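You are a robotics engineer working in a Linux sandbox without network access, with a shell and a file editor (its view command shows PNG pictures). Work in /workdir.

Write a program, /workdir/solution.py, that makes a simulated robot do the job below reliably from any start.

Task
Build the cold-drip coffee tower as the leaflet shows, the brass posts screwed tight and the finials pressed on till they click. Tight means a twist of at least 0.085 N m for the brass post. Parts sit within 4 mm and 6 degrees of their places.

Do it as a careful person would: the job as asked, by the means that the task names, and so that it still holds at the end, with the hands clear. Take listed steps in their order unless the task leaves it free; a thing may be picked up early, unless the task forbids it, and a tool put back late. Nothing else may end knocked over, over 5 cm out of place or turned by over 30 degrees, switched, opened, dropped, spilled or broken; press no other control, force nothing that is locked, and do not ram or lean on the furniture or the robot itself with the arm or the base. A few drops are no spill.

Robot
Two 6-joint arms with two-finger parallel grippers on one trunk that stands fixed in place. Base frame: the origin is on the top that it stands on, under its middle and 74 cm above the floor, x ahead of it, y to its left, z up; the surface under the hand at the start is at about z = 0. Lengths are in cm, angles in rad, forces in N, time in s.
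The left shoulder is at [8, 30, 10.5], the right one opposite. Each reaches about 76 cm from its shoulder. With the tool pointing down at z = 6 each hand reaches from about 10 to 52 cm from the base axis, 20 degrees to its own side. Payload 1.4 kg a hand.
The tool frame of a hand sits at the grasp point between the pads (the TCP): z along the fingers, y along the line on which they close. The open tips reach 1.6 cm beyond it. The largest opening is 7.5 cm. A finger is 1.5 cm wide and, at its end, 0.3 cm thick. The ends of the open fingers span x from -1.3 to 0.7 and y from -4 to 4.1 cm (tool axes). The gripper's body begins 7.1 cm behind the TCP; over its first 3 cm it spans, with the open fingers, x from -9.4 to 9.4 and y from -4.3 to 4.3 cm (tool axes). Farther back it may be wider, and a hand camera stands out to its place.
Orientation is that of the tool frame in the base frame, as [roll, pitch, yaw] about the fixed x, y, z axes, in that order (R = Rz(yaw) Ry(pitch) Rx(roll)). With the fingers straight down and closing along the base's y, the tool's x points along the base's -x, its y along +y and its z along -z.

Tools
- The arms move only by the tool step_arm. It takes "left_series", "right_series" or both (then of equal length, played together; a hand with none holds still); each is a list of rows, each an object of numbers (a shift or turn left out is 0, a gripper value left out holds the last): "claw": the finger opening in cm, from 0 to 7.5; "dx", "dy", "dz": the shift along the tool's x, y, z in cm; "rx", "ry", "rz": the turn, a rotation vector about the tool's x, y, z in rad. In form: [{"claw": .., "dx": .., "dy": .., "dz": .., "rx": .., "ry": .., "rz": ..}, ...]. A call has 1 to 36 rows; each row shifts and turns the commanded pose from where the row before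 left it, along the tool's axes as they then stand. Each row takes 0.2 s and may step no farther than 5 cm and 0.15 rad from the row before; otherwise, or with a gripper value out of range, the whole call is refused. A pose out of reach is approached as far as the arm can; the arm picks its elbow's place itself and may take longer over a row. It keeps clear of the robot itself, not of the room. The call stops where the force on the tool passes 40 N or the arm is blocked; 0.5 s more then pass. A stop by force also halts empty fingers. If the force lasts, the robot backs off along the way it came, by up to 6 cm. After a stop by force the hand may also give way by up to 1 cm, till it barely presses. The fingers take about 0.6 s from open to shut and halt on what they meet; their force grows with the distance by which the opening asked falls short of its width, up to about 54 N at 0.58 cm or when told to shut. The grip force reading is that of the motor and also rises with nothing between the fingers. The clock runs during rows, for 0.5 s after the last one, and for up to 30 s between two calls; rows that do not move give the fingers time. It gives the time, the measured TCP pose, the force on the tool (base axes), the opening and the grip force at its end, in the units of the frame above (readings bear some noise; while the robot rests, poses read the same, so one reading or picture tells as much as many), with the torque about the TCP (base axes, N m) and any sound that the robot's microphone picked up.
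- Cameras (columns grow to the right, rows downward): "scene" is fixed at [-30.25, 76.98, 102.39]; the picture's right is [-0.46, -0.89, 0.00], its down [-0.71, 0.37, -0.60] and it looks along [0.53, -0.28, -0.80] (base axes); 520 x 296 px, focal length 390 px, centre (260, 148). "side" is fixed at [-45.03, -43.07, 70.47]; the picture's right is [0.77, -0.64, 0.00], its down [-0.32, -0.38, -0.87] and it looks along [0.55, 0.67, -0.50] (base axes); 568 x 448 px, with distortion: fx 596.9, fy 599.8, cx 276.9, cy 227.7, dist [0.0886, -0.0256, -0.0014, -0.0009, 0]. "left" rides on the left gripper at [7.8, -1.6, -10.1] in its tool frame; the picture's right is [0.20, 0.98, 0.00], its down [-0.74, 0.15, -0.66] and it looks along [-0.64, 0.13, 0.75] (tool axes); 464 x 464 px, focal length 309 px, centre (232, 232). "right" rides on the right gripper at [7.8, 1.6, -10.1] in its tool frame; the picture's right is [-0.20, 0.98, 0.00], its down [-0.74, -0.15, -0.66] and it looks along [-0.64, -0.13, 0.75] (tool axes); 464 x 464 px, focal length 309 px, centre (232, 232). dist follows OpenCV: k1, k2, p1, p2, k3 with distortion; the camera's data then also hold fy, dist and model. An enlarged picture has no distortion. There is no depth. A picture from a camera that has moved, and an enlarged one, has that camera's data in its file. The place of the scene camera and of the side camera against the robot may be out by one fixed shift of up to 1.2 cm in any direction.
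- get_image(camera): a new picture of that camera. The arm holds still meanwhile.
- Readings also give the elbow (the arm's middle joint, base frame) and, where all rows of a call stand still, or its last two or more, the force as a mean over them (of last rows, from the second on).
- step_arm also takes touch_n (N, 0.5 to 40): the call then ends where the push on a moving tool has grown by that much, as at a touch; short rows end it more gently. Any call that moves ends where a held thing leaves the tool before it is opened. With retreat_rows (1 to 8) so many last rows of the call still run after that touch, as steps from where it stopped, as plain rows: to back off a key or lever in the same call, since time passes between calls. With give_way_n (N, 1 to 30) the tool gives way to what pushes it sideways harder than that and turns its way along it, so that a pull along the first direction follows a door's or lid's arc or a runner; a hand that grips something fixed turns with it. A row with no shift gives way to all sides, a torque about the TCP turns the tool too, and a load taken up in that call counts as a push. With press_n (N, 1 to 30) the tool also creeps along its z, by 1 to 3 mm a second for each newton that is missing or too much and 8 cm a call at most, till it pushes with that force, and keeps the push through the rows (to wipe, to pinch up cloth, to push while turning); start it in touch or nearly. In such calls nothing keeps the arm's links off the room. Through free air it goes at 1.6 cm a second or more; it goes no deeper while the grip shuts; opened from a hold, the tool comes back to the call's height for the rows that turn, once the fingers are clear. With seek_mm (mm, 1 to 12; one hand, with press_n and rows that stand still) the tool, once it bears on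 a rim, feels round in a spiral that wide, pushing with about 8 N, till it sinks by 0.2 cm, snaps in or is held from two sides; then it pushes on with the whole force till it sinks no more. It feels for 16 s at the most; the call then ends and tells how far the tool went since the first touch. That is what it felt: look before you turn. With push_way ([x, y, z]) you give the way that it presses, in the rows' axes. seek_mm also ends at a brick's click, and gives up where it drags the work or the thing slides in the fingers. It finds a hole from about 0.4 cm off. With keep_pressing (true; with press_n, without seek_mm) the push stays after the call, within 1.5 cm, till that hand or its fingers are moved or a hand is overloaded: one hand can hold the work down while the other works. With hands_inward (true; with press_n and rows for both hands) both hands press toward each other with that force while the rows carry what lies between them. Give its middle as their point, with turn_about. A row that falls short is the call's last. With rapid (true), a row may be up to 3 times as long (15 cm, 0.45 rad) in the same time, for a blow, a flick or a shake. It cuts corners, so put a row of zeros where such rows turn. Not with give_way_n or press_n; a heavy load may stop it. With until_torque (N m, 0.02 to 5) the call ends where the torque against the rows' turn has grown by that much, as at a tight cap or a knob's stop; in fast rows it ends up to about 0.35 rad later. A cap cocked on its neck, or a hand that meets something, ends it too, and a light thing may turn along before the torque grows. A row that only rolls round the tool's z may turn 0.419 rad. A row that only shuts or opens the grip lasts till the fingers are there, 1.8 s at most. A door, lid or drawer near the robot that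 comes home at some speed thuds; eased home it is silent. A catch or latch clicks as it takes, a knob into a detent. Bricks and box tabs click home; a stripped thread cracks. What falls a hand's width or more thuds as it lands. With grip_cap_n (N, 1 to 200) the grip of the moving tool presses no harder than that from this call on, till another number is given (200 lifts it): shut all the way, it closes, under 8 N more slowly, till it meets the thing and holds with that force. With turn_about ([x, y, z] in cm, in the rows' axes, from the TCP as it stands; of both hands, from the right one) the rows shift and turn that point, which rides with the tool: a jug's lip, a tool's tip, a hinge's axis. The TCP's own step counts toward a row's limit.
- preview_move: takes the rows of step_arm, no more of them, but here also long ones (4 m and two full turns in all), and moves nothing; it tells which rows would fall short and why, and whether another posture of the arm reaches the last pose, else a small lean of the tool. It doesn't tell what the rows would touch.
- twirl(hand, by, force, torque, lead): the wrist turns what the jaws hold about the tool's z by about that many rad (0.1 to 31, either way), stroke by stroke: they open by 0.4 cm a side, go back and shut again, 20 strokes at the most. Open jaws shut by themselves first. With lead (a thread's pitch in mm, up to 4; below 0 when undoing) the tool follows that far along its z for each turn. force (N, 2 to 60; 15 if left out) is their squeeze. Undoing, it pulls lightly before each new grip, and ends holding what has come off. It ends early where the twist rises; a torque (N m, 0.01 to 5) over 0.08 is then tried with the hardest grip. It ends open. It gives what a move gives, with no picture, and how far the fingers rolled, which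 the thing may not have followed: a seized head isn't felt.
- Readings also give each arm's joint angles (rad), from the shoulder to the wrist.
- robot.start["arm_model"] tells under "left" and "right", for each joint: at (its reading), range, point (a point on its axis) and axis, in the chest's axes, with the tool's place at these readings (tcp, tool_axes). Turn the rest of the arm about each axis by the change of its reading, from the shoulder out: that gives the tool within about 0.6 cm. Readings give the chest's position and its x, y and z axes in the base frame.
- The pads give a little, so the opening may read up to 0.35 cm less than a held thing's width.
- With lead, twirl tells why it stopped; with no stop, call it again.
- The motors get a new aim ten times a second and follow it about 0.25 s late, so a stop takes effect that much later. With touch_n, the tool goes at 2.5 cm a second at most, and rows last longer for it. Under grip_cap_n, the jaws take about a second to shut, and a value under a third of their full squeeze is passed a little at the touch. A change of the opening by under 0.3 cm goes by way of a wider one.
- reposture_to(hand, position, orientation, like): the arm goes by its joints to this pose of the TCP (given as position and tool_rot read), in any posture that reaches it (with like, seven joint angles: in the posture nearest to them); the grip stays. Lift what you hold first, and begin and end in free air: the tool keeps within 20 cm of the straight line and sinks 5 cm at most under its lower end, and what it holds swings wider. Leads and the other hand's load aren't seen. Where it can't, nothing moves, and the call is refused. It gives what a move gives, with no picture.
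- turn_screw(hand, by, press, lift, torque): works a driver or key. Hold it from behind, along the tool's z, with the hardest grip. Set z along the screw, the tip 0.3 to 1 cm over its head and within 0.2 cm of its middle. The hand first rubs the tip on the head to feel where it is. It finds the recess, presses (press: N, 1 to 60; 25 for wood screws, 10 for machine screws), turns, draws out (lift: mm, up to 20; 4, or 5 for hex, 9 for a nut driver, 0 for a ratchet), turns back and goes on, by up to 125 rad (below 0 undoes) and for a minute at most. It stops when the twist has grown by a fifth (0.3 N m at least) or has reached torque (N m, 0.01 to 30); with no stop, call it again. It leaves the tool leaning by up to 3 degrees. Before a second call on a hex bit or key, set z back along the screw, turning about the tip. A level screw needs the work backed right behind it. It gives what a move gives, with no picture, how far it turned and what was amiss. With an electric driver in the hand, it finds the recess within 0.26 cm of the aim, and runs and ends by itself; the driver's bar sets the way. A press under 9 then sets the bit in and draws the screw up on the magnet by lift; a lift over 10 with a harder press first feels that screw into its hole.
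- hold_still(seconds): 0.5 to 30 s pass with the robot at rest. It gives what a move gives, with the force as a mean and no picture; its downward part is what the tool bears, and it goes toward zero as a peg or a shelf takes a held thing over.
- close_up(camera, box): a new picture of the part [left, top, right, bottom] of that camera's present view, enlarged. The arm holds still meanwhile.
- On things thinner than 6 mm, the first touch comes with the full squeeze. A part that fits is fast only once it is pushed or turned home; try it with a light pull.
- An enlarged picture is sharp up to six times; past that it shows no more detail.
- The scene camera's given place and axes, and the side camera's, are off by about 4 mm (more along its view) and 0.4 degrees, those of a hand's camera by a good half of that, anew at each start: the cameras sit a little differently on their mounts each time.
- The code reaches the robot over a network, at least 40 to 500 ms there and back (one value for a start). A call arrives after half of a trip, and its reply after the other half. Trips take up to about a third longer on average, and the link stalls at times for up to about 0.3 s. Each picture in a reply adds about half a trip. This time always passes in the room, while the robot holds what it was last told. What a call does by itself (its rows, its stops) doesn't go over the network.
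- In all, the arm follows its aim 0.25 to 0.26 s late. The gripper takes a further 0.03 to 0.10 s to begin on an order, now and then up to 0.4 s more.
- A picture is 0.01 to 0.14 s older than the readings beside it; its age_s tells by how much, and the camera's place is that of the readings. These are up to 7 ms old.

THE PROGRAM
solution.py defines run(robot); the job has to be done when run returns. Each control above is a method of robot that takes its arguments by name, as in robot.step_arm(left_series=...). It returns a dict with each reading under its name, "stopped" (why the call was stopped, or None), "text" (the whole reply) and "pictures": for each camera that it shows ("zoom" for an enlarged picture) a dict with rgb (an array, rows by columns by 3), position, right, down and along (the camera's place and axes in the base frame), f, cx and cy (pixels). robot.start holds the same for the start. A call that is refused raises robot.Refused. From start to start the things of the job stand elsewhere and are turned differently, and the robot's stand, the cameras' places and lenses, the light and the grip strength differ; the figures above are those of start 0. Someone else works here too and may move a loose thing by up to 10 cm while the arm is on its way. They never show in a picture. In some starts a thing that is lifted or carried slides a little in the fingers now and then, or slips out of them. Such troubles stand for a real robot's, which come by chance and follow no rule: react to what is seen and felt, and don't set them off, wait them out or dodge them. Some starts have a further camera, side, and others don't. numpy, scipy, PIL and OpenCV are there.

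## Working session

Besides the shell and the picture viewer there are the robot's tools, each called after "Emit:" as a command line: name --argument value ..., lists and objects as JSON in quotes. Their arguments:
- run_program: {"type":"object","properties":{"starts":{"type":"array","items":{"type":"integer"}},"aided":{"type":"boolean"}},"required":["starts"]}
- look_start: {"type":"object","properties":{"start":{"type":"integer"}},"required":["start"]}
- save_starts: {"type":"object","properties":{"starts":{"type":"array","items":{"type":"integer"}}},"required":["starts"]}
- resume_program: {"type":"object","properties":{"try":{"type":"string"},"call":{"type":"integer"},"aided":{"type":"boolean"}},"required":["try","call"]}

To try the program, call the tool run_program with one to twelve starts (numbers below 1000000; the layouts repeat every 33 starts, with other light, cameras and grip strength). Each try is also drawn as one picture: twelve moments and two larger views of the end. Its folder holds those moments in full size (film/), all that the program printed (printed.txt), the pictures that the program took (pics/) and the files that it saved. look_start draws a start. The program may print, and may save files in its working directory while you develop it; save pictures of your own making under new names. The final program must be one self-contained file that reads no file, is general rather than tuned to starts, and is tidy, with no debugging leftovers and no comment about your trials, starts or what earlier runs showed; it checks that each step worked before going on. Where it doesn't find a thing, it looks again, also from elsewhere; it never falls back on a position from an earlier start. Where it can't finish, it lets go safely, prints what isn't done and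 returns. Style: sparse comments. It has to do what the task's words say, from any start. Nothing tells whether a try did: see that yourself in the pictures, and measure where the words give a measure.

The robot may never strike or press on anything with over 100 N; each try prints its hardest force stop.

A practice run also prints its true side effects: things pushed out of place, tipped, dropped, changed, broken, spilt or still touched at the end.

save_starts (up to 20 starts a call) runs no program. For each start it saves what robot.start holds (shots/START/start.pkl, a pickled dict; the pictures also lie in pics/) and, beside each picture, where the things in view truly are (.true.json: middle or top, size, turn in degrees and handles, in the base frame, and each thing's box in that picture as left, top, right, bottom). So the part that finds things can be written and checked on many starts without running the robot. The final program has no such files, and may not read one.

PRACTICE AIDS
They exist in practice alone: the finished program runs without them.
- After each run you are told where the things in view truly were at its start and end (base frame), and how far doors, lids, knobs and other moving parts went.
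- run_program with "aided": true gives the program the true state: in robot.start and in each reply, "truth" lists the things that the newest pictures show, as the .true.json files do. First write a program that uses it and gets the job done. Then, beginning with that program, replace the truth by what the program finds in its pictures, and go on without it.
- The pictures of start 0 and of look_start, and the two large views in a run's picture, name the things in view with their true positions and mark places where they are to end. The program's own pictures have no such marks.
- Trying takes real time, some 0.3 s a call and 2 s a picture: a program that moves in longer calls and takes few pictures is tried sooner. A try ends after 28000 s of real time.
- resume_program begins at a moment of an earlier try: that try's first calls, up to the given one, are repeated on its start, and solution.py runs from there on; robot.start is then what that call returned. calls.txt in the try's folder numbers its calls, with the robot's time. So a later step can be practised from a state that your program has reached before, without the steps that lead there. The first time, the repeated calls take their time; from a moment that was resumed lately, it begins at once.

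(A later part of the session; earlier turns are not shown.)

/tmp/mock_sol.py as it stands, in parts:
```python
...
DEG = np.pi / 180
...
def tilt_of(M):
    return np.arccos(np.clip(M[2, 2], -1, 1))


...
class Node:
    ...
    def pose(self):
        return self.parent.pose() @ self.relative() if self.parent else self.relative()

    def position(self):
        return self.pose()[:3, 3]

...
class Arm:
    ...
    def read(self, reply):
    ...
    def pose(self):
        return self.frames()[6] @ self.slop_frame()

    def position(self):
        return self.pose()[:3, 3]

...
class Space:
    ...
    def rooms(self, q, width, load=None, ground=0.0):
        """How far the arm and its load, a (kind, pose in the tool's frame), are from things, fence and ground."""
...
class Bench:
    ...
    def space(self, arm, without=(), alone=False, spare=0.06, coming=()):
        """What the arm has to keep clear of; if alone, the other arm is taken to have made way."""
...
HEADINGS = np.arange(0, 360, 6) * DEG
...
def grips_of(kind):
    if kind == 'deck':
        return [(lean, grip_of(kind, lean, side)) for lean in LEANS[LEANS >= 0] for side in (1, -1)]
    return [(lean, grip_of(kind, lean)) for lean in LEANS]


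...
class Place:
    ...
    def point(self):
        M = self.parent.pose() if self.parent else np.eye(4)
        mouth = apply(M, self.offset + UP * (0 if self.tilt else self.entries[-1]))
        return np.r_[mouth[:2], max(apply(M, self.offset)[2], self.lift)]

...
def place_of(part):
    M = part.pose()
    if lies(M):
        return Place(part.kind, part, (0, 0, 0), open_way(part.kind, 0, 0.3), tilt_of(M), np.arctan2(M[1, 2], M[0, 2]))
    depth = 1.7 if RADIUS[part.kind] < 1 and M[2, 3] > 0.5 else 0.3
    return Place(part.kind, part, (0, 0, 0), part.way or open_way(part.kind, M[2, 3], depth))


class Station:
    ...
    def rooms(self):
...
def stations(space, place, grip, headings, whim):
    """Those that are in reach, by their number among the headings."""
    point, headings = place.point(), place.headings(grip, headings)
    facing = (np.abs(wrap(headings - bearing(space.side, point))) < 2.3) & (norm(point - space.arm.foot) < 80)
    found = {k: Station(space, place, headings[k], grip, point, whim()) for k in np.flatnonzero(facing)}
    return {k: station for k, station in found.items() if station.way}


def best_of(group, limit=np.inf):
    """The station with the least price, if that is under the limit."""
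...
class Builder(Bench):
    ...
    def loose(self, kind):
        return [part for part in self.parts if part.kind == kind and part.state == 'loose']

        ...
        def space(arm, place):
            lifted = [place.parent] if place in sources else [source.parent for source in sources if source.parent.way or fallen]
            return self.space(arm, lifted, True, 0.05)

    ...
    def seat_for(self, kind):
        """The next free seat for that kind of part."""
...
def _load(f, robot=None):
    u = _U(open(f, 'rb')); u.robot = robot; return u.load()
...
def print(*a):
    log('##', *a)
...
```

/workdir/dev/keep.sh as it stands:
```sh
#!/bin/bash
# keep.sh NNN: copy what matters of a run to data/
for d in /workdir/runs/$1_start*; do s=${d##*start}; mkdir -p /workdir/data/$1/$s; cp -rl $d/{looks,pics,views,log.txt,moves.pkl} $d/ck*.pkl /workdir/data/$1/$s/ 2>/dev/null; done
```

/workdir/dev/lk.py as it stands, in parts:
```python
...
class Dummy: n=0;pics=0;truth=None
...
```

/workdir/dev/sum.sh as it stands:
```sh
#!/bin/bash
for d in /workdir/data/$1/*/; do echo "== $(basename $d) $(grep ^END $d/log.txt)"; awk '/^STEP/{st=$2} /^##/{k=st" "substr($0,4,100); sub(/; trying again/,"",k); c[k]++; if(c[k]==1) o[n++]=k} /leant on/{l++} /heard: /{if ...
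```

Emit:
run_program --starts '[133,112,114,124,138,155,108,110,111,113,115,116]' --aided false

```text
start 133: the program ran to its end; ended at 1251 s after 695 calls; force stops 0; side effects: none; picture: runs/033_start133/film.png
truly, at the start (base frame, cm): tall glass beaker middle [50.5, 21.7, 3.7], turned -16.0 degrees; beaker collar middle [22.2, -13.9, 0.9], turned -6.0 degrees; narrow coffee glass middle [56.7, 0.0, 3.3], turned 110.0 degrees; stemmed steel filter middle [21.0, 4.4, 1.9], turned -23.0 degrees; steel drip spreader middle [47.9, -22.6, 0.9], turned 9.0 degrees; wide water glass middle [10.4, 1.0, 3.6], turned -130.0 degrees; wooden water lid middle [42.9, 1.1, 0.9], turned 125.0 degrees; brass drip valve middle [29.4, 50.7, 5.8], turned -91.0 degrees; round deck middle [44.1, 37.7, 1.9], turned -94.0 degrees; round deck middle [45.1, 54.7, 1.9], turned -94.0 degrees; black post middle [26.2, 33.3, 6.3], turned -91.0 degrees; black post middle [26.3, 38.8, 6.3], turned -91.0 degrees; black post middle [26.5, 44.3, 6.3], turned -91.0 degrees; brass post middle [31.8, 33.2, 6.7], turned -91.0 degrees; brass post middle [31.9, 38.7, 6.7], turned -91.0 degrees; brass finial middle [15.0, 19.3, 1.1], turned 8.0 degrees
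truly, at the end (base frame, cm): beaker collar middle [36.6, 17.0, 8.8], turned 32.0 degrees; narrow coffee glass middle [36.5, 17.1, 14.3], turned 52.0 degrees; stemmed steel filter middle [36.6, 17.0, 14.9], turned 19.0 degrees; steel drip spreader middle [36.6, 17.2, 17.8], turned 76.0 degrees; wide water glass middle [36.6, 17.0, 24.4], turned -8.0 degrees; wooden water lid middle [36.5, 17.1, 28.2], turned 112.0 degrees; brass drip valve middle [36.6, 16.9, 25.8], turned -161.0 degrees; round deck middle [36.4, 17.1, 12.1], turned -89.0 degrees; round deck middle [36.6, 17.0, 21.9], turned -89.0 degrees; black post middle [42.1, 17.1, 18.1], turned -132.0 degrees; black post middle [33.9, 12.3, 18.1], turned -143.0 degrees; black post middle [33.8, 21.7, 18.1], turned -149.0 degrees; brass post middle [42.0, 17.1, 8.3], turned -112.0 degrees; brass finial middle [33.8, 21.8, 23.6], turned -113.0 degrees; brass post middle [33.8, 12.3, 8.3], turned -138.0 degrees; brass finial middle [42.1, 17.1, 23.6], turned 88.0 degrees
steps 19 calls 695 pics 158 cpu 99

start 112: the program ran to its end; ended at 1198 s after 638 calls; force stops 0; side effects: none; picture: runs/033_start112/film.png
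truly, at the start (base frame, cm): tall glass beaker middle [30.0, 21.4, 3.7], turned -138.0 degrees; beaker collar middle [49.2, 7.9, 0.9], turned 4.0 degrees; narrow coffee glass middle [64.1, 23.1, 3.3], turned -50.0 degrees; stemmed steel filter middle [17.4, 29.1, 1.9], turned -56.0 degrees; steel drip spreader middle [35.2, -1.5, 0.9], turned 7.0 degrees; wide water glass middle [12.9, 17.9, 3.6], turned -123.0 degrees; wooden water lid middle [21.5, 0.1, 0.9], turned -80.0 degrees; brass drip valve middle [25.6, 72.5, 5.8], turned -88.0 degrees; round deck middle [40.8, 56.8, 1.9], turned -88.0 degrees; round deck middle [40.2, 73.8, 1.9], turned -88.0 degrees; black post middle [23.3, 54.9, 6.3], turned -88.0 degrees; black post middle [23.1, 60.4, 6.3], turned -88.0 degrees; black post middle [23.0, 65.9, 6.3], turned -88.0 degrees; brass post middle [28.9, 55.1, 6.7], turned -88.0 degrees; brass finial middle [40.4, 24.9, 1.1], turned -109.0 degrees; brass post middle [28.7, 60.6, 6.7], turned -88.0 degrees
truly, at the end (base frame, cm): tall glass beaker middle [36.4, 36.9, 4.9], turned -119.0 degrees; beaker collar middle [36.5, 37.0, 8.8], turned 64.0 degrees; narrow coffee glass middle [36.4, 37.0, 14.3], turned -32.0 degrees; stemmed steel filter middle [36.6, 37.0, 14.9], turned -55.0 degrees; steel drip spreader middle [36.5, 36.9, 17.8], turned 84.0 degrees; wide water glass middle [36.5, 36.9, 24.4], turned -88.0 degrees; wooden water lid middle [36.4, 36.9, 28.2], turned 3.0 degrees; brass drip valve middle [36.4, 36.9, 25.8], turned -139.0 degrees; round deck middle [36.4, 36.9, 12.1], turned -90.0 degrees; round deck middle [36.5, 36.9, 21.9], turned -90.0 degrees; black post middle [42.0, 37.0, 18.1], turned -132.0 degrees; black post middle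 [33.7, 32.2, 18.1], turned -132.0 degrees; brass post middle [41.9, 36.9, 8.3], turned -102.0 degrees; brass finial middle [33.7, 41.8, 23.6], turned -109.0 degrees; brass post middle [33.7, 41.7, 8.3], turned -139.0 degrees; brass finial middle [42.0, 37.0, 23.6], turned 40.0 degrees
steps 19 calls 638 pics 143 cpu 87

start 114: the program ran to its end; ended at 1201 s after 641 calls; force stops 0; side effects: none; picture: runs/033_start114/film.png
truly, at the start (base frame, cm): tall glass beaker middle [37.6, -14.7, 3.7], turned 21.0 degrees; beaker collar middle [21.6, 20.4, 0.9], turned 67.0 degrees; narrow coffee glass middle [26.6, -15.9, 3.3], turned -179.0 degrees; stemmed steel filter middle [0.1, 15.3, 1.9], turned -109.0 degrees; steel drip spreader middle [0.1, -13.9, 0.9], turned 64.0 degrees; wide water glass middle [24.4, 7.4, 3.6], turned 159.0 degrees; wooden water lid middle [18.1, -7.3, 0.9], turned -70.0 degrees; brass drip valve middle [53.0, 44.8, 5.8], turned -129.0 degrees; round deck middle [55.8, 22.0, 1.9], turned -130.0 degrees; round deck middle [66.8, 34.9, 1.9], turned -130.0 degrees; black post middle [39.8, 32.9, 6.3], turned -129.0 degrees; black post middle [43.3, 37.2, 6.3], turned -129.0 degrees; black post middle [46.7, 41.5, 6.3], turned -129.0 degrees; brass post middle [44.2, 29.4, 6.7], turned -129.0 degrees; brass finial middle [36.5, -2.7, 1.1], turned -179.0 degrees; brass post middle [47.6, 33.7, 6.7], turned -129.0 degrees
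truly, at the end (base frame, cm): tall glass beaker middle [37.9, 14.5, 4.9], turned 105.0 degrees; beaker collar middle [37.9, 14.5, 8.8], turned 40.0 degrees; narrow coffee glass middle [37.9, 14.5, 14.3], turned -140.0 degrees; stemmed steel filter middle [37.8, 14.5, 14.9], turned 32.0 degrees; steel drip spreader middle [37.9, 14.4, 17.8], turned 163.0 degrees; wide water glass middle [37.9, 14.6, 24.4], turned -174.0 degrees; wooden water lid middle [37.9, 14.6, 28.2], turned -20.0 degrees; brass drip valve middle [38.0, 14.5, 25.8], turned -172.0 degrees; round deck middle [37.8, 14.5, 12.1], turned -135.0 degrees; round deck middle [37.8, 14.5, 21.9], turned -135.0 degrees; black post middle [41.8, 10.6, 18.1], turned -159.0 degrees; black post middle [32.5, 13.1, 18.1], turned -172.0 degrees; brass post middle [41.7, 10.6, 8.3], turned -141.0 degrees; brass finial middle [39.3, 19.8, 23.6], turned -176.0 degrees; brass post middle [39.3, 19.8, 8.3], turned -129.0 degrees; brass finial middle [32.5, 13.1, 23.6], turned -109.0 degrees
steps 19 calls 641 pics 146 cpu 87

start 124: the program ran to its end; ended at 1273 s after 651 calls; force stops 0; side effects: none; picture: runs/033_start124/film.png
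truly, at the start (base frame, cm): tall glass beaker middle [45.2, 1.9, 3.7], turned 179.0 degrees; beaker collar middle [21.6, 21.4, 0.9], turned 172.0 degrees; narrow coffee glass middle [40.0, 13.2, 3.3], turned -94.0 degrees; stemmed steel filter middle [22.5, 0.4, 1.9], turned -11.0 degrees; steel drip spreader middle [24.3, 11.0, 0.9], turned -176.0 degrees; wide water glass middle [50.4, 19.6, 3.6], turned 86.0 degrees; wooden water lid middle [5.6, 9.2, 0.9], turned 15.0 degrees; brass drip valve middle [19.2, 59.0, 5.8], turned -58.0 degrees; round deck middle [43.7, 46.0, 1.9], turned -90.0 degrees; round deck middle [43.7, 63.0, 1.9], turned -90.0 degrees; black post middle [26.2, 42.7, 6.3], turned -58.0 degrees; black post middle [23.2, 47.3, 6.3], turned -58.0 degrees; black post middle [20.3, 52.0, 6.3], turned -58.0 degrees; brass post middle [30.9, 45.7, 6.7], turned -58.0 degrees; brass finial middle [15.2, 36.5, 1.1], turned 84.0 degrees; brass post middle [28.0, 50.3, 6.7], turned -58.0 degrees
truly, at the end (base frame, cm): tall glass beaker middle [36.5, 27.0, 4.9], turned -68.0 degrees; beaker collar middle [36.5, 27.0, 8.8], turned -128.0 degrees; narrow coffee glass middle [36.5, 27.0, 14.3], turned -63.0 degrees; stemmed steel filter middle [36.6, 27.0, 14.9], turned 43.0 degrees; steel drip spreader middle [36.4, 26.9, 17.8], turned -129.0 degrees; wide water glass middle [36.5, 27.0, 24.4], turned 31.0 degrees; wooden water lid middle [36.4, 27.0, 28.2], turned 135.0 degrees; brass drip valve middle [36.5, 27.0, 25.8], turned -127.0 degrees; round deck middle [36.4, 26.9, 12.1], turned -90.0 degrees; round deck middle [36.6, 26.9, 21.9], turned -90.0 degrees; black post middle [42.0, 26.9, 18.1], turned -90.0 degrees; black post middle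 [33.8, 22.3, 18.1], turned -120.0 degrees; black post middle [33.8, 31.7, 18.1], turned -96.0 degrees; brass post middle [42.0, 27.0, 8.3], turned -85.0 degrees; brass finial middle [33.8, 31.7, 23.6], turned 18.0 degrees; brass post middle [33.7, 22.2, 8.3], turned -114.0 degrees
steps 19 calls 651 pics 147 cpu 91

start 138: the program ran to its end; ended at 2520 s after 1301 calls; force stops 0; side effects: dt bowl is still touched; picture: runs/033_start138/film.png
truly, at the start (base frame, cm): tall glass beaker middle [33.3, 17.9, 3.7], turned -138.0 degrees; beaker collar middle [14.3, 50.8, 0.9], turned 3.0 degrees; narrow coffee glass middle [54.5, 38.1, 3.3], turned 77.0 degrees; stemmed steel filter middle [15.5, 37.8, 1.9], turned -165.0 degrees; steel drip spreader middle [50.3, 27.4, 0.9], turned 29.0 degrees; wide water glass middle [18.9, 6.7, 3.6], turned -24.0 degrees; wooden water lid middle [30.5, 6.5, 0.9], turned 154.0 degrees; brass drip valve middle [26.2, 71.5, 5.8], turned -89.0 degrees; round deck middle [42.3, 54.5, 1.9], turned -89.0 degrees; round deck middle [41.9, 71.5, 1.9], turned -89.0 degrees; black post middle [23.7, 54.0, 6.3], turned -89.0 degrees; black post middle [23.6, 59.5, 6.3], turned -89.0 degrees; black post middle [23.5, 65.0, 6.3], turned -89.0 degrees; brass post middle [29.3, 54.1, 6.7], turned -89.0 degrees; brass finial middle [13.0, 43.7, 1.1], turned -156.0 degrees; brass post middle [29.2, 59.6, 6.7], turned -89.0 degrees
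truly, at the end (base frame, cm): tall glass beaker middle [36.7, 37.1, 4.9], turned -114.0 degrees; beaker collar middle [36.7, 37.1, 8.8], turned -28.0 degrees; narrow coffee glass middle [36.7, 37.0, 14.3], turned 53.0 degrees; stemmed steel filter middle [36.7, 37.0, 14.9], turned 158.0 degrees; steel drip spreader middle [36.7, 37.0, 17.8], turned 29.0 degrees; wide water glass middle [18.9, 6.7, 3.6], turned -24.0 degrees; wooden water lid middle [30.5, 6.5, 0.9], turned 154.0 degrees; brass drip valve middle [26.2, 71.5, 5.8], turned -89.0 degrees; round deck middle [36.6, 37.0, 12.1], turned -90.0 degrees; round deck middle [36.8, 37.0, 21.9], turned -90.0 degrees; black post middle [42.3, 37.1, 18.1], turned -132.0 degrees; black post middle [33.9, 41.8, 18.1], turned -126.0 degrees; black post middle [34.0, 32.2, 18.1], turned -138.0 degrees; brass post middle [42.2, 37.1, 8.3], turned -71.0 degrees; brass finial middle [33.9, 41.8, 23.6], turned 131.0 degrees; brass post middle [33.9, 41.8, 8.3], turned -139.0 degrees
File "solution.py", line 2382, in f
    if s.n > CFG['calls'] or s.pics > CFG['pics'] or time.process_time() - _T0[0] > CFG['cpu']: raise KeyError('dev cap')
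                                                                                                ^^^^^^^^^^^^^^^^^^^^^^^^^
KeyError: 'dev cap'

steps 16 calls 1301 pics 354 cpu 163

start 155: the program ran to its end; ended at 1162 s after 609 calls; force stops 0; side effects: none; picture: runs/033_start155/film.png
truly, at the start (base frame, cm): tall glass beaker middle [52.2, 13.6, 3.7], turned -20.0 degrees; beaker collar middle [36.9, -9.0, 0.9], turned -173.0 degrees; narrow coffee glass middle [50.5, 0.3, 3.3], turned -90.0 degrees; stemmed steel filter middle [21.0, 16.6, 1.9], turned 133.0 degrees; steel drip spreader middle [12.4, -9.5, 0.9], turned -10.0 degrees; wide water glass middle [28.3, -0.9, 3.6], turned 88.0 degrees; wooden water lid middle [27.9, -17.7, 0.9], turned -5.0 degrees; brass drip valve middle [26.6, 49.2, 5.8], turned -108.0 degrees; round deck middle [42.8, 35.0, 1.9], turned -87.0 degrees; round deck middle [42.0, 52.0, 1.9], turned -87.0 degrees; black post middle [18.5, 33.5, 6.3], turned -108.0 degrees; black post middle [20.2, 38.7, 6.3], turned -108.0 degrees; black post middle [21.9, 44.0, 6.3], turned -108.0 degrees; brass post middle [23.8, 31.8, 6.7], turned -108.0 degrees; brass finial middle [21.0, 24.6, 1.1], turned -92.0 degrees; brass post middle [25.5, 37.0, 6.7], turned -108.0 degrees
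truly, at the end (base frame, cm): tall glass beaker middle [36.5, 17.0, 4.9], turned -15.0 degrees; beaker collar middle [36.5, 16.9, 8.8], turned 133.0 degrees; narrow coffee glass middle [36.4, 17.0, 14.3], turned -79.0 degrees; stemmed steel filter middle [36.4, 16.9, 14.9], turned 132.0 degrees; steel drip spreader middle [36.5, 17.0, 17.8], turned 68.0 degrees; wide water glass middle [36.5, 17.0, 24.4], turned 135.0 degrees; wooden water lid middle [36.4, 17.0, 28.2], turned 42.0 degrees; brass drip valve middle [36.6, 17.0, 25.8], turned 180.0 degrees; round deck middle [36.4, 17.0, 12.1], turned -90.0 degrees; round deck middle [36.5, 17.0, 21.9], turned -91.0 degrees; black post middle [33.8, 21.8, 18.1], turned -168.0 degrees; black post middle [42.1, 17.0, 18.1], turned 180.0 degrees; black post middle [33.8, 12.3, 18.1], turned 180.0 degrees; brass post middle [42.0, 17.0, 8.3], turned -108.0 degrees; brass finial middle [33.8, 12.3, 23.6], turned -51.0 degrees; brass post middle [33.7, 12.3, 8.3], turned -144.0 degrees
steps 19 calls 609 pics 133 cpu 82

start 108: the program ran to its end; ended at 1084 s after 606 calls; force stops 0; side effects: none; picture: runs/033_start108/film.png
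truly, at the start (base frame, cm): tall glass beaker middle [21.8, 10.2, 3.7], turned 11.0 degrees; beaker collar middle [20.3, 31.2, 0.9], turned -24.0 degrees; narrow coffee glass middle [57.0, 9.5, 3.3], turned -36.0 degrees; stemmed steel filter middle [19.8, -10.7, 1.9], turned -83.0 degrees; steel drip spreader middle [10.7, -0.8, 0.9], turned -83.0 degrees; wide water glass middle [47.8, 12.5, 3.6], turned 108.0 degrees; wooden water lid middle [34.2, -12.9, 0.9], turned -31.0 degrees; brass drip valve middle [28.1, 63.0, 5.8], turned -107.0 degrees; round deck middle [44.1, 45.4, 1.9], turned -90.0 degrees; round deck middle [44.1, 62.4, 1.9], turned -90.0 degrees; black post middle [20.4, 47.0, 6.3], turned -107.0 degrees; black post middle [22.0, 52.3, 6.3], turned -107.0 degrees; black post middle [23.6, 57.5, 6.3], turned -107.0 degrees; brass post middle [25.8, 45.4, 6.7], turned -107.0 degrees; brass finial middle [47.9, 34.6, 1.1], turned 125.0 degrees; brass post middle [27.4, 50.7, 6.7], turned -107.0 degrees
truly, at the end (base frame, cm): tall glass beaker middle [36.5, 27.0, 4.9], turned 81.0 degrees; beaker collar middle [36.5, 27.0, 8.8], turned -54.0 degrees; narrow coffee glass middle [36.4, 26.9, 14.3], turned -18.0 degrees; stemmed steel filter middle [36.3, 26.9, 14.9], turned 20.0 degrees; steel drip spreader middle [36.4, 26.9, 17.8], turned -30.0 degrees; wide water glass middle [36.5, 27.0, 24.4], turned 102.0 degrees; wooden water lid middle [36.4, 27.0, 28.2], turned 23.0 degrees; brass drip valve middle [36.5, 27.0, 25.8], turned -163.0 degrees; round deck middle [36.4, 26.9, 12.1], turned -90.0 degrees; round deck middle [36.6, 27.0, 21.9], turned -90.0 degrees; black post middle [42.0, 27.0, 18.1], turned -162.0 degrees; black post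 middle [33.8, 22.2, 18.1], turned 180.0 degrees; black post middle [33.7, 31.7, 18.1], turned 179.0 degrees; brass post middle [42.0, 27.0, 8.3], turned -165.0 degrees; brass finial middle [33.7, 31.7, 23.6], turned -168.0 degrees; brass post middle [33.7, 22.2, 8.3], turned 180.0 degrees
steps 19 calls 606 pics 143 cpu 81

start 110: the program ran to its end; ended at 1913 s after 939 calls; force stops 0; side effects: none; picture: runs/033_start110/film.png
truly, at the start (base frame, cm): tall glass beaker middle [51.8, -18.8, 3.7], turned -167.0 degrees; beaker collar middle [19.3, -30.4, 0.9], turned -146.0 degrees; narrow coffee glass middle [59.3, -32.7, 3.3], turned 110.0 degrees; stemmed steel filter middle [47.7, -34.7, 1.9], turned 3.0 degrees; steel drip spreader middle [18.7, -52.3, 0.9], turned 94.0 degrees; wide water glass middle [15.5, -9.6, 3.6], turned 142.0 degrees; wooden water lid middle [39.5, -32.3, 0.9], turned 153.0 degrees; brass drip valve middle [29.5, 19.0, 5.8], turned -97.0 degrees; round deck middle [43.7, 6.0, 1.9], turned -90.0 degrees; round deck middle [43.7, 23.0, 1.9], turned -90.0 degrees; black post middle [24.4, 2.0, 6.3], turned -97.0 degrees; black post middle [25.1, 7.4, 6.3], turned -97.0 degrees; black post middle [25.8, 12.9, 6.3], turned -97.0 degrees; brass post middle [30.0, 1.3, 6.7], turned -97.0 degrees; brass finial middle [26.7, -39.9, 1.1], turned 39.0 degrees; brass post middle [30.7, 6.7, 6.7], turned -97.0 degrees
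truly, at the end (base frame, cm): tall glass beaker middle [36.3, -13.0, 4.9], turned -180.0 degrees; beaker collar middle [11.5, -33.0, 0.9], turned -145.0 degrees; narrow coffee glass middle [59.3, -32.7, 3.3], turned 110.0 degrees; stemmed steel filter middle [47.7, -34.7, 1.9], turned 3.0 degrees; steel drip spreader middle [18.7, -52.3, 0.9], turned 94.0 degrees; wide water glass middle [15.5, -9.6, 3.6], turned 142.0 degrees; wooden water lid middle [39.5, -32.3, 0.9], turned 153.0 degrees; brass drip valve middle [29.5, 19.0, 5.8], turned -97.0 degrees; round deck middle [43.7, 6.0, 1.9], turned -90.0 degrees; round deck middle [43.7, 23.0, 1.9], turned -90.0 degrees; black post middle [24.4, 2.0, 6.3], turned -97.0 degrees; black post middle [25.1, 7.4, 6.3], turned -97.0 degrees; black post middle [25.8, 12.9, 6.3], turned -97.0 degrees; brass post middle [42.0, -13.0, 8.3], turned 108.0 degrees; brass finial middle [26.7, -39.9, 1.1], turned 39.0 degrees; brass post middle [33.7, -8.3, 8.3], turned -120.0 degrees
File "solution.py", line 2382, in f
    if s.n > CFG['calls'] or s.pics > CFG['pics'] or time.process_time() - _T0[0] > CFG['cpu']: raise KeyError('dev cap')
                                                                                                ^^^^^^^^^^^^^^^^^^^^^^^^^
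KeyError: 'dev cap'

steps 4 calls 939 pics 421 cpu 229

start 111: the program ran to its end; ended at 1033 s after 613 calls; force stops 0; side effects: none; picture: runs/033_start111/film.png
truly, at the start (base frame, cm): tall glass beaker middle [38.7, -11.2, 3.7], turned -19.0 degrees; beaker collar middle [19.4, 19.0, 0.9], turned 116.0 degrees; narrow coffee glass middle [58.3, -3.3, 3.3], turned 40.0 degrees; stemmed steel filter middle [13.7, 10.1, 1.9], turned -44.0 degrees; steel drip spreader middle [27.1, -8.2, 0.9], turned 171.0 degrees; wide water glass middle [52.4, 8.4, 3.6], turned -33.0 degrees; wooden water lid middle [18.6, -20.6, 0.9], turned 41.0 degrees; brass drip valve middle [28.9, 50.1, 5.8], turned -93.0 degrees; round deck middle [43.1, 34.6, 1.9], turned -89.0 degrees; round deck middle [42.8, 51.6, 1.9], turned -89.0 degrees; black post middle [25.3, 32.7, 6.3], turned -93.0 degrees; black post middle [25.6, 38.2, 6.3], turned -93.0 degrees; black post middle [25.8, 43.7, 6.3], turned -93.0 degrees; brass post middle [30.9, 32.5, 6.7], turned -93.0 degrees; brass finial middle [11.1, 49.3, 1.1], turned -43.0 degrees; brass post middle [31.2, 38.0, 6.7], turned -93.0 degrees
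truly, at the end (base frame, cm): tall glass beaker middle [36.6, 16.9, 4.9], turned 71.0 degrees; beaker collar middle [36.6, 16.9, 8.8], turned 135.0 degrees; narrow coffee glass middle [36.4, 16.9, 14.3], turned 52.0 degrees; stemmed steel filter middle [36.3, 16.9, 14.9], turned -38.0 degrees; steel drip spreader middle [36.4, 16.9, 17.8], turned -171.0 degrees; wide water glass middle [36.6, 17.1, 24.4], turned -16.0 degrees; wooden water lid middle [36.5, 17.0, 28.2], turned 105.0 degrees; brass drip valve middle [36.5, 17.1, 25.8], turned -162.0 degrees; round deck middle [36.4, 17.0, 12.1], turned -90.0 degrees; round deck middle [36.5, 16.9, 21.9], turned -90.0 degrees; black post middle [42.0, 16.9, 18.1], turned -138.0 degrees; black post middle [33.8, 12.2, 18.1], turned -150.0 degrees; black post middle [33.8, 21.7, 18.1], turned -150.0 degrees; brass post middle [42.0, 17.0, 8.3], turned -120.0 degrees; brass finial middle [42.0, 16.9, 23.6], turned -158.0 degrees; brass post middle [33.7, 12.2, 8.3], turned -138.0 degrees
steps 19 calls 613 pics 140 cpu 86

start 113: the program ran to its end; ended at 299 s after 109 calls; force stops 0; side effects: none; picture: runs/033_start113/film.png
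truly, at the start (base frame, cm): tall glass beaker middle [42.3, -1.9, 3.7], turned 118.0 degrees; beaker collar middle [13.6, -9.6, 0.9], turned -100.0 degrees; narrow coffee glass middle [11.4, 6.4, 3.3], turned 170.0 degrees; stemmed steel filter middle [51.1, -13.6, 1.9], turned 55.0 degrees; steel drip spreader middle [33.7, -18.2, 0.9], turned 115.0 degrees; wide water glass middle [51.9, 5.6, 3.6], turned 35.0 degrees; wooden water lid middle [32.3, -1.6, 0.9], turned -33.0 degrees; brass drip valve middle [20.4, 51.3, 5.8], turned -75.0 degrees; round deck middle [41.2, 38.8, 1.9], turned -96.0 degrees; round deck middle [43.0, 55.7, 1.9], turned -96.0 degrees; black post middle [22.2, 33.6, 6.3], turned -75.0 degrees; black post middle [20.8, 38.9, 6.3], turned -75.0 degrees; black post middle [19.4, 44.3, 6.3], turned -75.0 degrees; brass post middle [27.6, 35.1, 6.7], turned -75.0 degrees; brass finial middle [48.0, 15.5, 1.1], turned 44.0 degrees; brass post middle [26.2, 40.4, 6.7], turned -75.0 degrees
truly, at the end (base frame, cm): tall glass beaker middle [42.3, -1.9, 3.7], turned 118.0 degrees; beaker collar middle [13.6, -9.6, 0.9], turned -100.0 degrees; narrow coffee glass middle [11.4, 6.4, 3.3], turned 170.0 degrees; stemmed steel filter middle [51.1, -13.6, 1.9], turned 55.0 degrees; steel drip spreader middle [33.7, -18.2, 0.9], turned 115.0 degrees; wide water glass middle [51.9, 5.6, 3.6], turned 35.0 degrees; wooden water lid middle [32.3, -1.6, 0.9], turned -33.0 degrees; brass drip valve middle [20.4, 51.3, 5.8], turned -75.0 degrees; round deck middle [41.2, 38.8, 1.9], turned -96.0 degrees; round deck middle [43.0, 55.7, 1.9], turned -96.0 degrees; black post middle [22.2, 33.6, 6.3], turned -75.0 degrees; black post middle [20.8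, 38.9, 6.3], turned -75.0 degrees; black post middle [19.4, 44.3, 6.3], turned -75.0 degrees; brass post middle [33.9, 36.7, 3.1], turned -70.0 degrees; brass finial middle [48.0, 15.5, 1.1], turned 44.0 degrees; brass post middle [26.2, 40.4, 6.7], turned -75.0 degrees
Stopped: no way to carry the brass
steps 1 calls 109 pics 34 cpu 121

start 115: the program ran to its end; ended at 1303 s after 729 calls; force stops 0; side effects: none; picture: runs/033_start115/film.png
truly, at the start (base frame, cm): tall glass beaker middle [35.2, -13.0, 3.7], turned -7.0 degrees; beaker collar middle [15.1, -8.9, 0.9], turned 150.0 degrees; narrow coffee glass middle [58.1, -19.3, 3.3], turned -88.0 degrees; stemmed steel filter middle [14.6, -33.2, 1.9], turned 39.0 degrees; steel drip spreader middle [53.6, -30.1, 0.9], turned 49.0 degrees; wide water glass middle [5.0, -15.5, 3.6], turned -41.0 degrees; wooden water lid middle [25.8, -7.5, 0.9], turned -130.0 degrees; brass drip valve middle [28.9, 37.8, 5.8], turned -94.0 degrees; round deck middle [43.7, 26.0, 1.9], turned -90.0 degrees; round deck middle [43.7, 43.0, 1.9], turned -90.0 degrees; black post middle [24.8, 20.6, 6.3], turned -94.0 degrees; black post middle [25.2, 26.0, 6.3], turned -94.0 degrees; black post middle [25.6, 31.5, 6.3], turned -94.0 degrees; brass post middle [30.4, 20.2, 6.7], turned -94.0 degrees; brass finial middle [43.1, -5.6, 1.1], turned -58.0 degrees; brass post middle [30.8, 25.6, 6.7], turned -94.0 degrees
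truly, at the end (base frame, cm): tall glass beaker middle [36.4, 7.0, 4.9], turned 101.0 degrees; beaker collar middle [36.5, 6.9, 8.8], turned -179.0 degrees; narrow coffee glass middle [36.4, 6.9, 14.3], turned -46.0 degrees; stemmed steel filter middle [36.3, 6.9, 14.9], turned 141.0 degrees; steel drip spreader middle [36.5, 7.0, 17.8], turned 103.0 degrees; wide water glass middle [36.5, 6.9, 24.4], turned 19.0 degrees; wooden water lid middle [36.6, 7.0, 28.2], turned -113.0 degrees; brass drip valve middle [36.5, 6.9, 25.8], turned -145.0 degrees; round deck middle [36.4, 7.0, 12.1], turned -90.0 degrees; round deck middle [36.5, 7.0, 21.9], turned 150.0 degrees; black post middle [33.7, 11.8, 18.1], turned -53.0 degrees; black post middle [33.8, 2.3, 18.1], turned -78.0 degrees; black post middle [42.0, 7.0, 18.1], turned -96.0 degrees; brass post middle [33.7, 11.8, 8.3], turned -102.0 degrees; brass finial middle [33.7, 11.8, 23.6], turned -34.0 degrees; brass post middle [33.7, 2.2, 8.3], turned -126.0 degrees
steps 19 calls 729 pics 170 cpu 120

start 116: the program ran to its end; ended at 689 s after 283 calls; force stops 0; side effects: none; picture: runs/033_start116/film.png
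truly, at the start (base frame, cm): tall glass beaker middle [52.0, 16.5, 3.7], turned 117.0 degrees; beaker collar middle [13.1, 16.0, 0.9], turned 65.0 degrees; narrow coffee glass middle [41.1, 9.7, 3.3], turned 24.0 degrees; stemmed steel filter middle [11.4, 5.6, 1.9], turned 98.0 degrees; steel drip spreader middle [40.2, -9.5, 0.9], turned 161.0 degrees; wide water glass middle [16.7, -12.0, 3.6], turned 48.0 degrees; wooden water lid middle [25.9, -0.8, 0.9], turned -29.0 degrees; brass drip valve middle [22.2, 58.5, 5.8], turned -105.0 degrees; round deck middle [42.3, 46.4, 1.9], turned -91.0 degrees; round deck middle [42.5, 63.4, 1.9], turned -91.0 degrees; black post middle [14.9, 42.3, 6.3], turned -105.0 degrees; black post middle [16.3, 47.6, 6.3], turned -105.0 degrees; black post middle [17.8, 52.9, 6.3], turned -105.0 degrees; brass post middle [20.3, 40.8, 6.7], turned -105.0 degrees; brass finial middle [48.2, 36.2, 1.1], turned 37.0 degrees; brass post middle [21.7, 46.1, 6.7], turned -105.0 degrees
truly, at the end (base frame, cm): tall glass beaker middle [36.4, 27.0, 4.9], turned 136.0 degrees; beaker collar middle [36.4, 27.0, 8.8], turned 108.0 degrees; narrow coffee glass middle [41.1, 9.7, 3.3], turned 24.0 degrees; stemmed steel filter middle [11.4, 5.6, 1.9], turned 98.0 degrees; steel drip spreader middle [40.2, -9.5, 0.9], turned 161.0 degrees; wide water glass middle [16.7, -12.0, 3.6], turned 48.0 degrees; wooden water lid middle [25.9, -0.8, 0.9], turned -29.0 degrees; brass drip valve middle [22.2, 58.5, 5.8], turned -105.0 degrees; round deck middle [36.4, 27.0, 12.1], turned -90.0 degrees; round deck middle [42.5, 63.4, 1.9], turned -91.0 degrees; black post middle [14.9, 42.3, 6.3], turned -105.0 degrees; black post middle [16.3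, 47.6, 6.3], turned -105.0 degrees; black post middle [17.8, 52.9, 6.3], turned -105.0 degrees; brass post middle [42.0, 27.0, 8.3], turned -174.0 degrees; brass finial middle [48.2, 36.2, 1.1], turned 37.0 degrees; brass post middle [33.7, 22.2, 8.3], turned 179.0 degrees
Stopped: no way to carry the narrow
steps 6 calls 283 pics 56 cpu 90
```

```bash
cd /workdir; cp final_031.py solution.py; dev/keep.sh 033; dev/sum.sh 033; grep -v "^   [0-9]* t" data/033/116/log.txt | tail -60 | cut -c1-230
```

```text
== 108 END 19 calls 606 t 1084.3 cpu 81
   1x 7 the filter has to be taken in another way
== 110 END 4 calls 939 t 1911.9 cpu 229
   1x 3 the right arm was stopped: out of reach
   1x 4 the collar is not where it was
   10x 4 the collar is not found
== 111 END 19 calls 613 t 1033.1 cpu 86
== 112 END 19 calls 638 t 1197.4 cpu 87
== 113 END 1 calls 109 t 298.9 cpu 121
   1x 0 the brass slipped out of the fingers
   15x 1 no way to carry the brass
== 114 END 19 calls 641 t 1200.6 cpu 87
== 115 END 19 calls 729 t 1303.4 cpu 120
   3x 7 no way to carry the filter
   1x 7 the filter has to be taken anew
   2x 13 the finial is not where it was
== 116 END 6 calls 283 t 689.0 cpu 90
   15x 6 no way to carry the narrow
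== 124 END 19 calls 651 t 1272.6 cpu 91
== 133 END 19 calls 695 t 1251.4 cpu 99
   1x 6 the narrow is not where it was
   1x 6 the left arm was stopped: stopped in row 10 (left hand): the arm was blocked; the commanded pose is 
   1x 6 the narrow has to be set down in another way
   1x 6 the narrow has to be taken anew
   1x 15 the finial is not where it was
== 138 END 16 calls 1301 t 2520.0 cpu 163
   6x 0 the brass does not go in
   2x 0 the brass has to be taken anew
   1x 0 the brass does not sit in its place
== 155 END 19 calls 609 t 1162.2 cpu 82
 > carry Place(narrow [41.29  9.54  0.01]) Place(narrow [36.44 26.84 11.05])
 > plan Place(narrow [41.29  9.54  0.01]) Place(narrow [36.44 26.84 11.05])
## no way to carry the narrow; trying again
 > carry Place(narrow [41.29  9.54  0.01]) Place(narrow [36.44 26.84 11.05])
 > plan Place(narrow [41.29  9.54  0.01]) Place(narrow [36.44 26.84 11.05])
## no way to carry the narrow; trying again
 > carry Place(narrow [41.29  9.54  0.01]) Place(narrow [36.44 26.84 11.05])
 > plan Place(narrow [41.29  9.54  0.01]) Place(narrow [36.44 26.84 11.05])
## no way to carry the narrow; trying again
 > carry Place(narrow [41.29  9.54  0.01]) Place(narrow [36.44 26.84 11.05])
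 > plan Place(narrow [41.29  9.54  0.01]) Place(narrow [36.44 26.84 11.05])
## no way to carry the narrow; trying again
 > carry Place(narrow [41.29  9.54  0.01]) Place(narrow [36.44 26.84 11.05])
 > plan Place(narrow [41.29  9.54  0.01]) Place(narrow [36.44 26.84 11.05])
## no way to carry the narrow; trying again
 > carry Place(narrow [41.29  9.54  0.01]) Place(narrow [36.44 26.84 11.05])
 > plan Place(narrow [41.29  9.54  0.01]) Place(narrow [36.44 26.84 11.05])
## no way to carry the narrow; trying again
 > carry Place(narrow [41.29  9.54  0.01]) Place(narrow [36.44 26.84 11.05])
 > plan Place(narrow [41.29  9.54  0.01]) Place(narrow [36.44 26.84 11.05])
## no way to carry the narrow; trying again
 > carry Place(narrow [41.29  9.54  0.01]) Place(narrow [36.44 26.84 11.05])
 > plan Place(narrow [41.29  9.54  0.01]) Place(narrow [36.44 26.84 11.05])
## no way to carry the narrow; trying again
 > carry Place(narrow [41.29  9.54  0.01]) Place(narrow [36.44 26.84 11.05])
 > plan Place(narrow [41.29  9.54  0.01]) Place(narrow [36.44 26.84 11.05])
## no way to carry the narrow; trying again
 > carry Place(narrow [41.29  9.54  0.01]) Place(narrow [36.44 26.84 11.05])
 > plan Place(narrow [41.29  9.54  0.01]) Place(narrow [36.44 26.84 11.05])
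## no way to carry the narrow; trying again
 > carry Place(narrow [41.29  9.54  0.01]) Place(narrow [36.44 26.84 11.05])
 > plan Place(narrow [41.29  9.54  0.01]) Place(narrow [36.44 26.84 11.05])
## no way to carry the narrow; trying again
 > carry Place(narrow [41.29  9.54  0.01]) Place(narrow [36.44 26.84 11.05])
 > plan Place(narrow [41.29  9.54  0.01]) Place(narrow [36.44 26.84 11.05])
Traceback (most recent call last):
  File "solution.py", line 2506, in run
    _DROP['k'] = k; b.fit(b.seat_for(steps[0])); steps.pop(0)
                    ~~~~~^^^^^^^^^^^^^^^^^^^^^^
  File "solution.py", line 2274, in fit
    part, arm = self.bring(seat)
                ~~~~~~~~~~^^^^^^
  File "solution.py", line 2258, in bring
    self.fetch(seat)
    ~~~~~~~~~~^^^^^^
  File "solution.py", line 2247, in fetch
    if self.carry([place_of(part) for part in parts], seat):
       ~~~~~~~~~~^^^^^^^^^^^^^^^^^^^^^^^^^^^^^^^^^^^^^^^^^^
  File "solution.py", line 2455, in g
    out = f(b, *a, **k)
  File "solution.py", line 2223, in carry
    start, end = self.plan(sources, place)
                 ~~~~~~~~~^^^^^^^^^^^^^^^^
  File "solution.py", line 2455, in g
    out = f(b, *a, **k)
  File "solution.py", line 1872, in plan
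    raise Trouble(f'no way to carry the {seat.kind}')
<run_path>.Trouble: no way to carry the narrow

END 6 calls 283 t 689.0 cpu 90
```

```bash
cd /workdir && export OMP_NUM_THREADS=1; grep -n "SURVEY" data/033/116/log.txt | cut -c1-1400; grep -n " look \|^STEP" data/033/116/log.txt | cut -c1-260 | (head -14; echo ...; tail -14); cat > /tmp/t5.py <<'E'
exec(open('/workdir/dev/lk.py').read())
b,steps,n=_load('/workdir/data/033/116/ck06.pkl',Dummy())
for p in b.parts: print(p.kind,p.state,p.position(),'%.0f'%(tilt_of(p.pose())/DEG),p.ray is None,p.doubts)
seat=b.seat_for('narrow');part=b.loose('narrow')[0]
for arm in b.arms.values():
  for place,wo in ((place_of(part),[part]),(seat,[])):
    sp=b.space(arm,wo,True,0.05)
    out=[]
    for lean,grip in grips_of('narrow'):
        st=stations(sp,place,grip,HEADINGS,float);best=best_of(st.values())
        out.append('%.0f:%d/%s'%(lean/DEG,len(st),'%.2f'%best.rooms.min() if best else '-'))
    print(arm.side,place.point(),*out)
E
python /tmp/t5.py
```

```text
21:SURVEY 18 t 30.1 pics 11 cpu 10 Part(base [36.45 26.84 -0.01] tilt 0.1) Part(deck [42.1  63.22  1.4 ] tilt 0.2) Part(deck [42.04 46.26  1.4 ] tilt 0.1) Part(collar [13.23 15.62  0.  ] tilt 0.4) Part(lid [26.17 -1.05 -0.02] tilt 0.2) Part(beaker [52.02 16.47  0.01] tilt 0.1) Part(narrow [41.28  9.63  0.  ] tilt 0.1) Part(wide [ 17.11 -12.33   0.01] tilt 0.1) Part(spreader [40.57 -9.56 -0.01] tilt 0.1) Part(filter [41.06  9.57  0.  ] tilt 0.0) Part(finial [26.14  9.29 -0.01] tilt 0.0) Part(finial [22.88 27.76  0.01] tilt 0.0) Part(finial [48.09 36.18 -0.  ] tilt 0.0) Part(brass [20.15 40.53  0.77] tilt 0.1) Part(brass [21.55 45.86  0.76] tilt 0.3) Part(brass [22.9  51.18  0.75] tilt 0.4) Part(black [14.96 41.91  0.77] tilt 0.4) Part(black [16.14 47.26  0.78] tilt 0.3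) Part(black [17.5  52.59  0.75] tilt 0.3) Part(valve [21.86 58.23  1.06] tilt 0.1) yaw 0.4
3:   6 look scene f867 cpu3.8 REJECTED MISSING base deck collar narrow wide finial
4:   7 look left f309 cpu0.1 REJECTED MISSING base deck collar narrow wide finial
5:   8 look right f309 cpu0.1 REJECTED MISSING base deck collar narrow wide finial
8:   10 look left f309 cpu1.1 deckL:0.93/75 beakeL:0.76/77 brassL:0.94/41 MISSING collar narrow wide
11:   12 look right f309 cpu1.6 baseL:0.84/90 deckL:0.78/95 deckL:0.88/66 lidL:0.90/55 beakeL:0.76/100 finiaL:0.92/100 finiaL:0.96/100 brassL:0.88/100 brassL:0.84/100 brassL:0.79/71 blackL:0.39/58 blackL:0.76/97 blackL:0.81/78 valveL:0.61/23 filteL:0.33/100 MI
14:   14 look left f309 cpu0.6 baseL:0.87/82 deckL:0.93/45 deckL:0.90/100 beakeL:0.77/31 finiaL:0.77/80 finiaL:0.87/100 brassL:0.83/100 brassL:0.77/76 brassL:0.83/67 blackL:0.96/12 blackL:0.99/36 valveL:0.91/51 MISSING wide
17:   16 look right f309 cpu1.0 baseL:0.93/60 deckL:0.78/13 deckL:0.84/10 collaL:0.94/74 lidL:0.89/100 beakeL:0.79/77 narroL:0.75/90 spreaL:0.81/43 filteL:0.60/41 finiaL:0.88/100 finiaL:0.88/100 finiaL:0.94/100 brassL:0.86/100 brassL:0.84/100 brassL:0.78/100 b
20:   18 look left f309 cpu0.2 collaL:0.79/100 lidL:0.87/31 wideL:0.82/65 spreaL:0.85/59 finiaL:0.91/100 
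22:STEP 0 brass call 18 t 30.1 cpu 10
29:   21 look left f309 cpu0.3 deckL:0.92/63 deckL:0.92/77 brassL:0.77/93 brassL:0.74/74 brassL:0.86/75 blackL:0.86/94 blackL:0.82/100 blackL:0.92/63 valveL:0.85/60 
35:   26 look left f309 cpu0.3 baseB:0.97/23 deckL:0.88/27 beakeL:0.71/100 finiaL:0.85/100 brassH:0.94/74 
38:   29 look left f772 cpu0.2 baseB:0.93/19 beakeL:0.51/2 brassH:0.82/32 
40:   31 look left f772 cpu0.2 baseB:0.93/19 beakeL:0.55/3 brassH:0.84/32 
50:   38 look left f309 cpu0.2 baseB:0.97/17 deckL:0.89/24 beakeL:0.71/100 finiaL:0.86/100 brassB:0.88/97 
...
base built [36.44 26.83 -0.01] 0 True 0
deck loose [42.13 63.25  1.39] 0 True 0
deck built [36.39 26.85 11.6 ] 0 True 0
collar built [36.41 26.8   7.87] 1 True 0
lid loose [26.16 -1.12 -0.02] 0 True 0
beaker built [36.46 26.81  1.19] 0 True 0
narrow loose [41.29  9.53  0.01] 0 True 0
wide loose [ 17.07 -12.44   0.  ] 0 True 0
spreader loose [40.59 -9.65 -0.02] 0 True 0
filter loose [41.09  9.45  0.05] 0 True 1
finial loose [26.15  9.21 -0.01] 0 True 0
finial loose [22.88 27.73  0.01] 0 True 0
finial loose [48.11 36.17 -0.  ] 0 True 0
brass built [41.94 26.9   2.43] 0 True 0
brass built [33.74 22.05  2.41] 0 True 0
brass built [33.65 31.57  2.41] 0 True 0
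black loose [14.77 41.89  0.8 ] 0 True 0
black loose [16.12 47.24  0.78] 0 True 0
black loose [17.49 52.57  0.76] 0 True 0
valve loose [21.84 58.18  1.06] 0 True 0
left [41.29  9.54  0.01] -32:18/- -24:19/- -16:21/- -8:35/- 0:38/- 4:29/- 10:28/- 16:27/- 22:27/- 28:27/- 34:27/- 40:27/- 45:27/- 50:27/- 56:27/-
left [36.44 26.84 11.05] -32:6/1.57 -24:5/1.56 -16:2/1.57 -8:0/- 0:0/- 4:11/1.47 10:22/1.45 16:22/1.51 22:22/1.57 28:22/1.57 34:22/1.57 40:23/1.57 45:23/1.57 50:23/1.55 56:22/1.55
right [41.29  9.54  0.01] -32:3/- -24:1/- -16:0/- -8:0/- 0:0/- 4:0/- 10:0/- 16:0/- 22:18/- 28:22/- 34:23/- 40:23/- 45:23/- 50:23/- 56:23/-
right [36.44 26.84 11.05] -32:0/- -24:0/- -16:0/- -8:0/- 0:0/- 4:0/- 10:0/- 16:0/- 22:0/- 28:0/- 34:0/- 40:0/- 45:0/- 50:0/- 56:6/1.55
```

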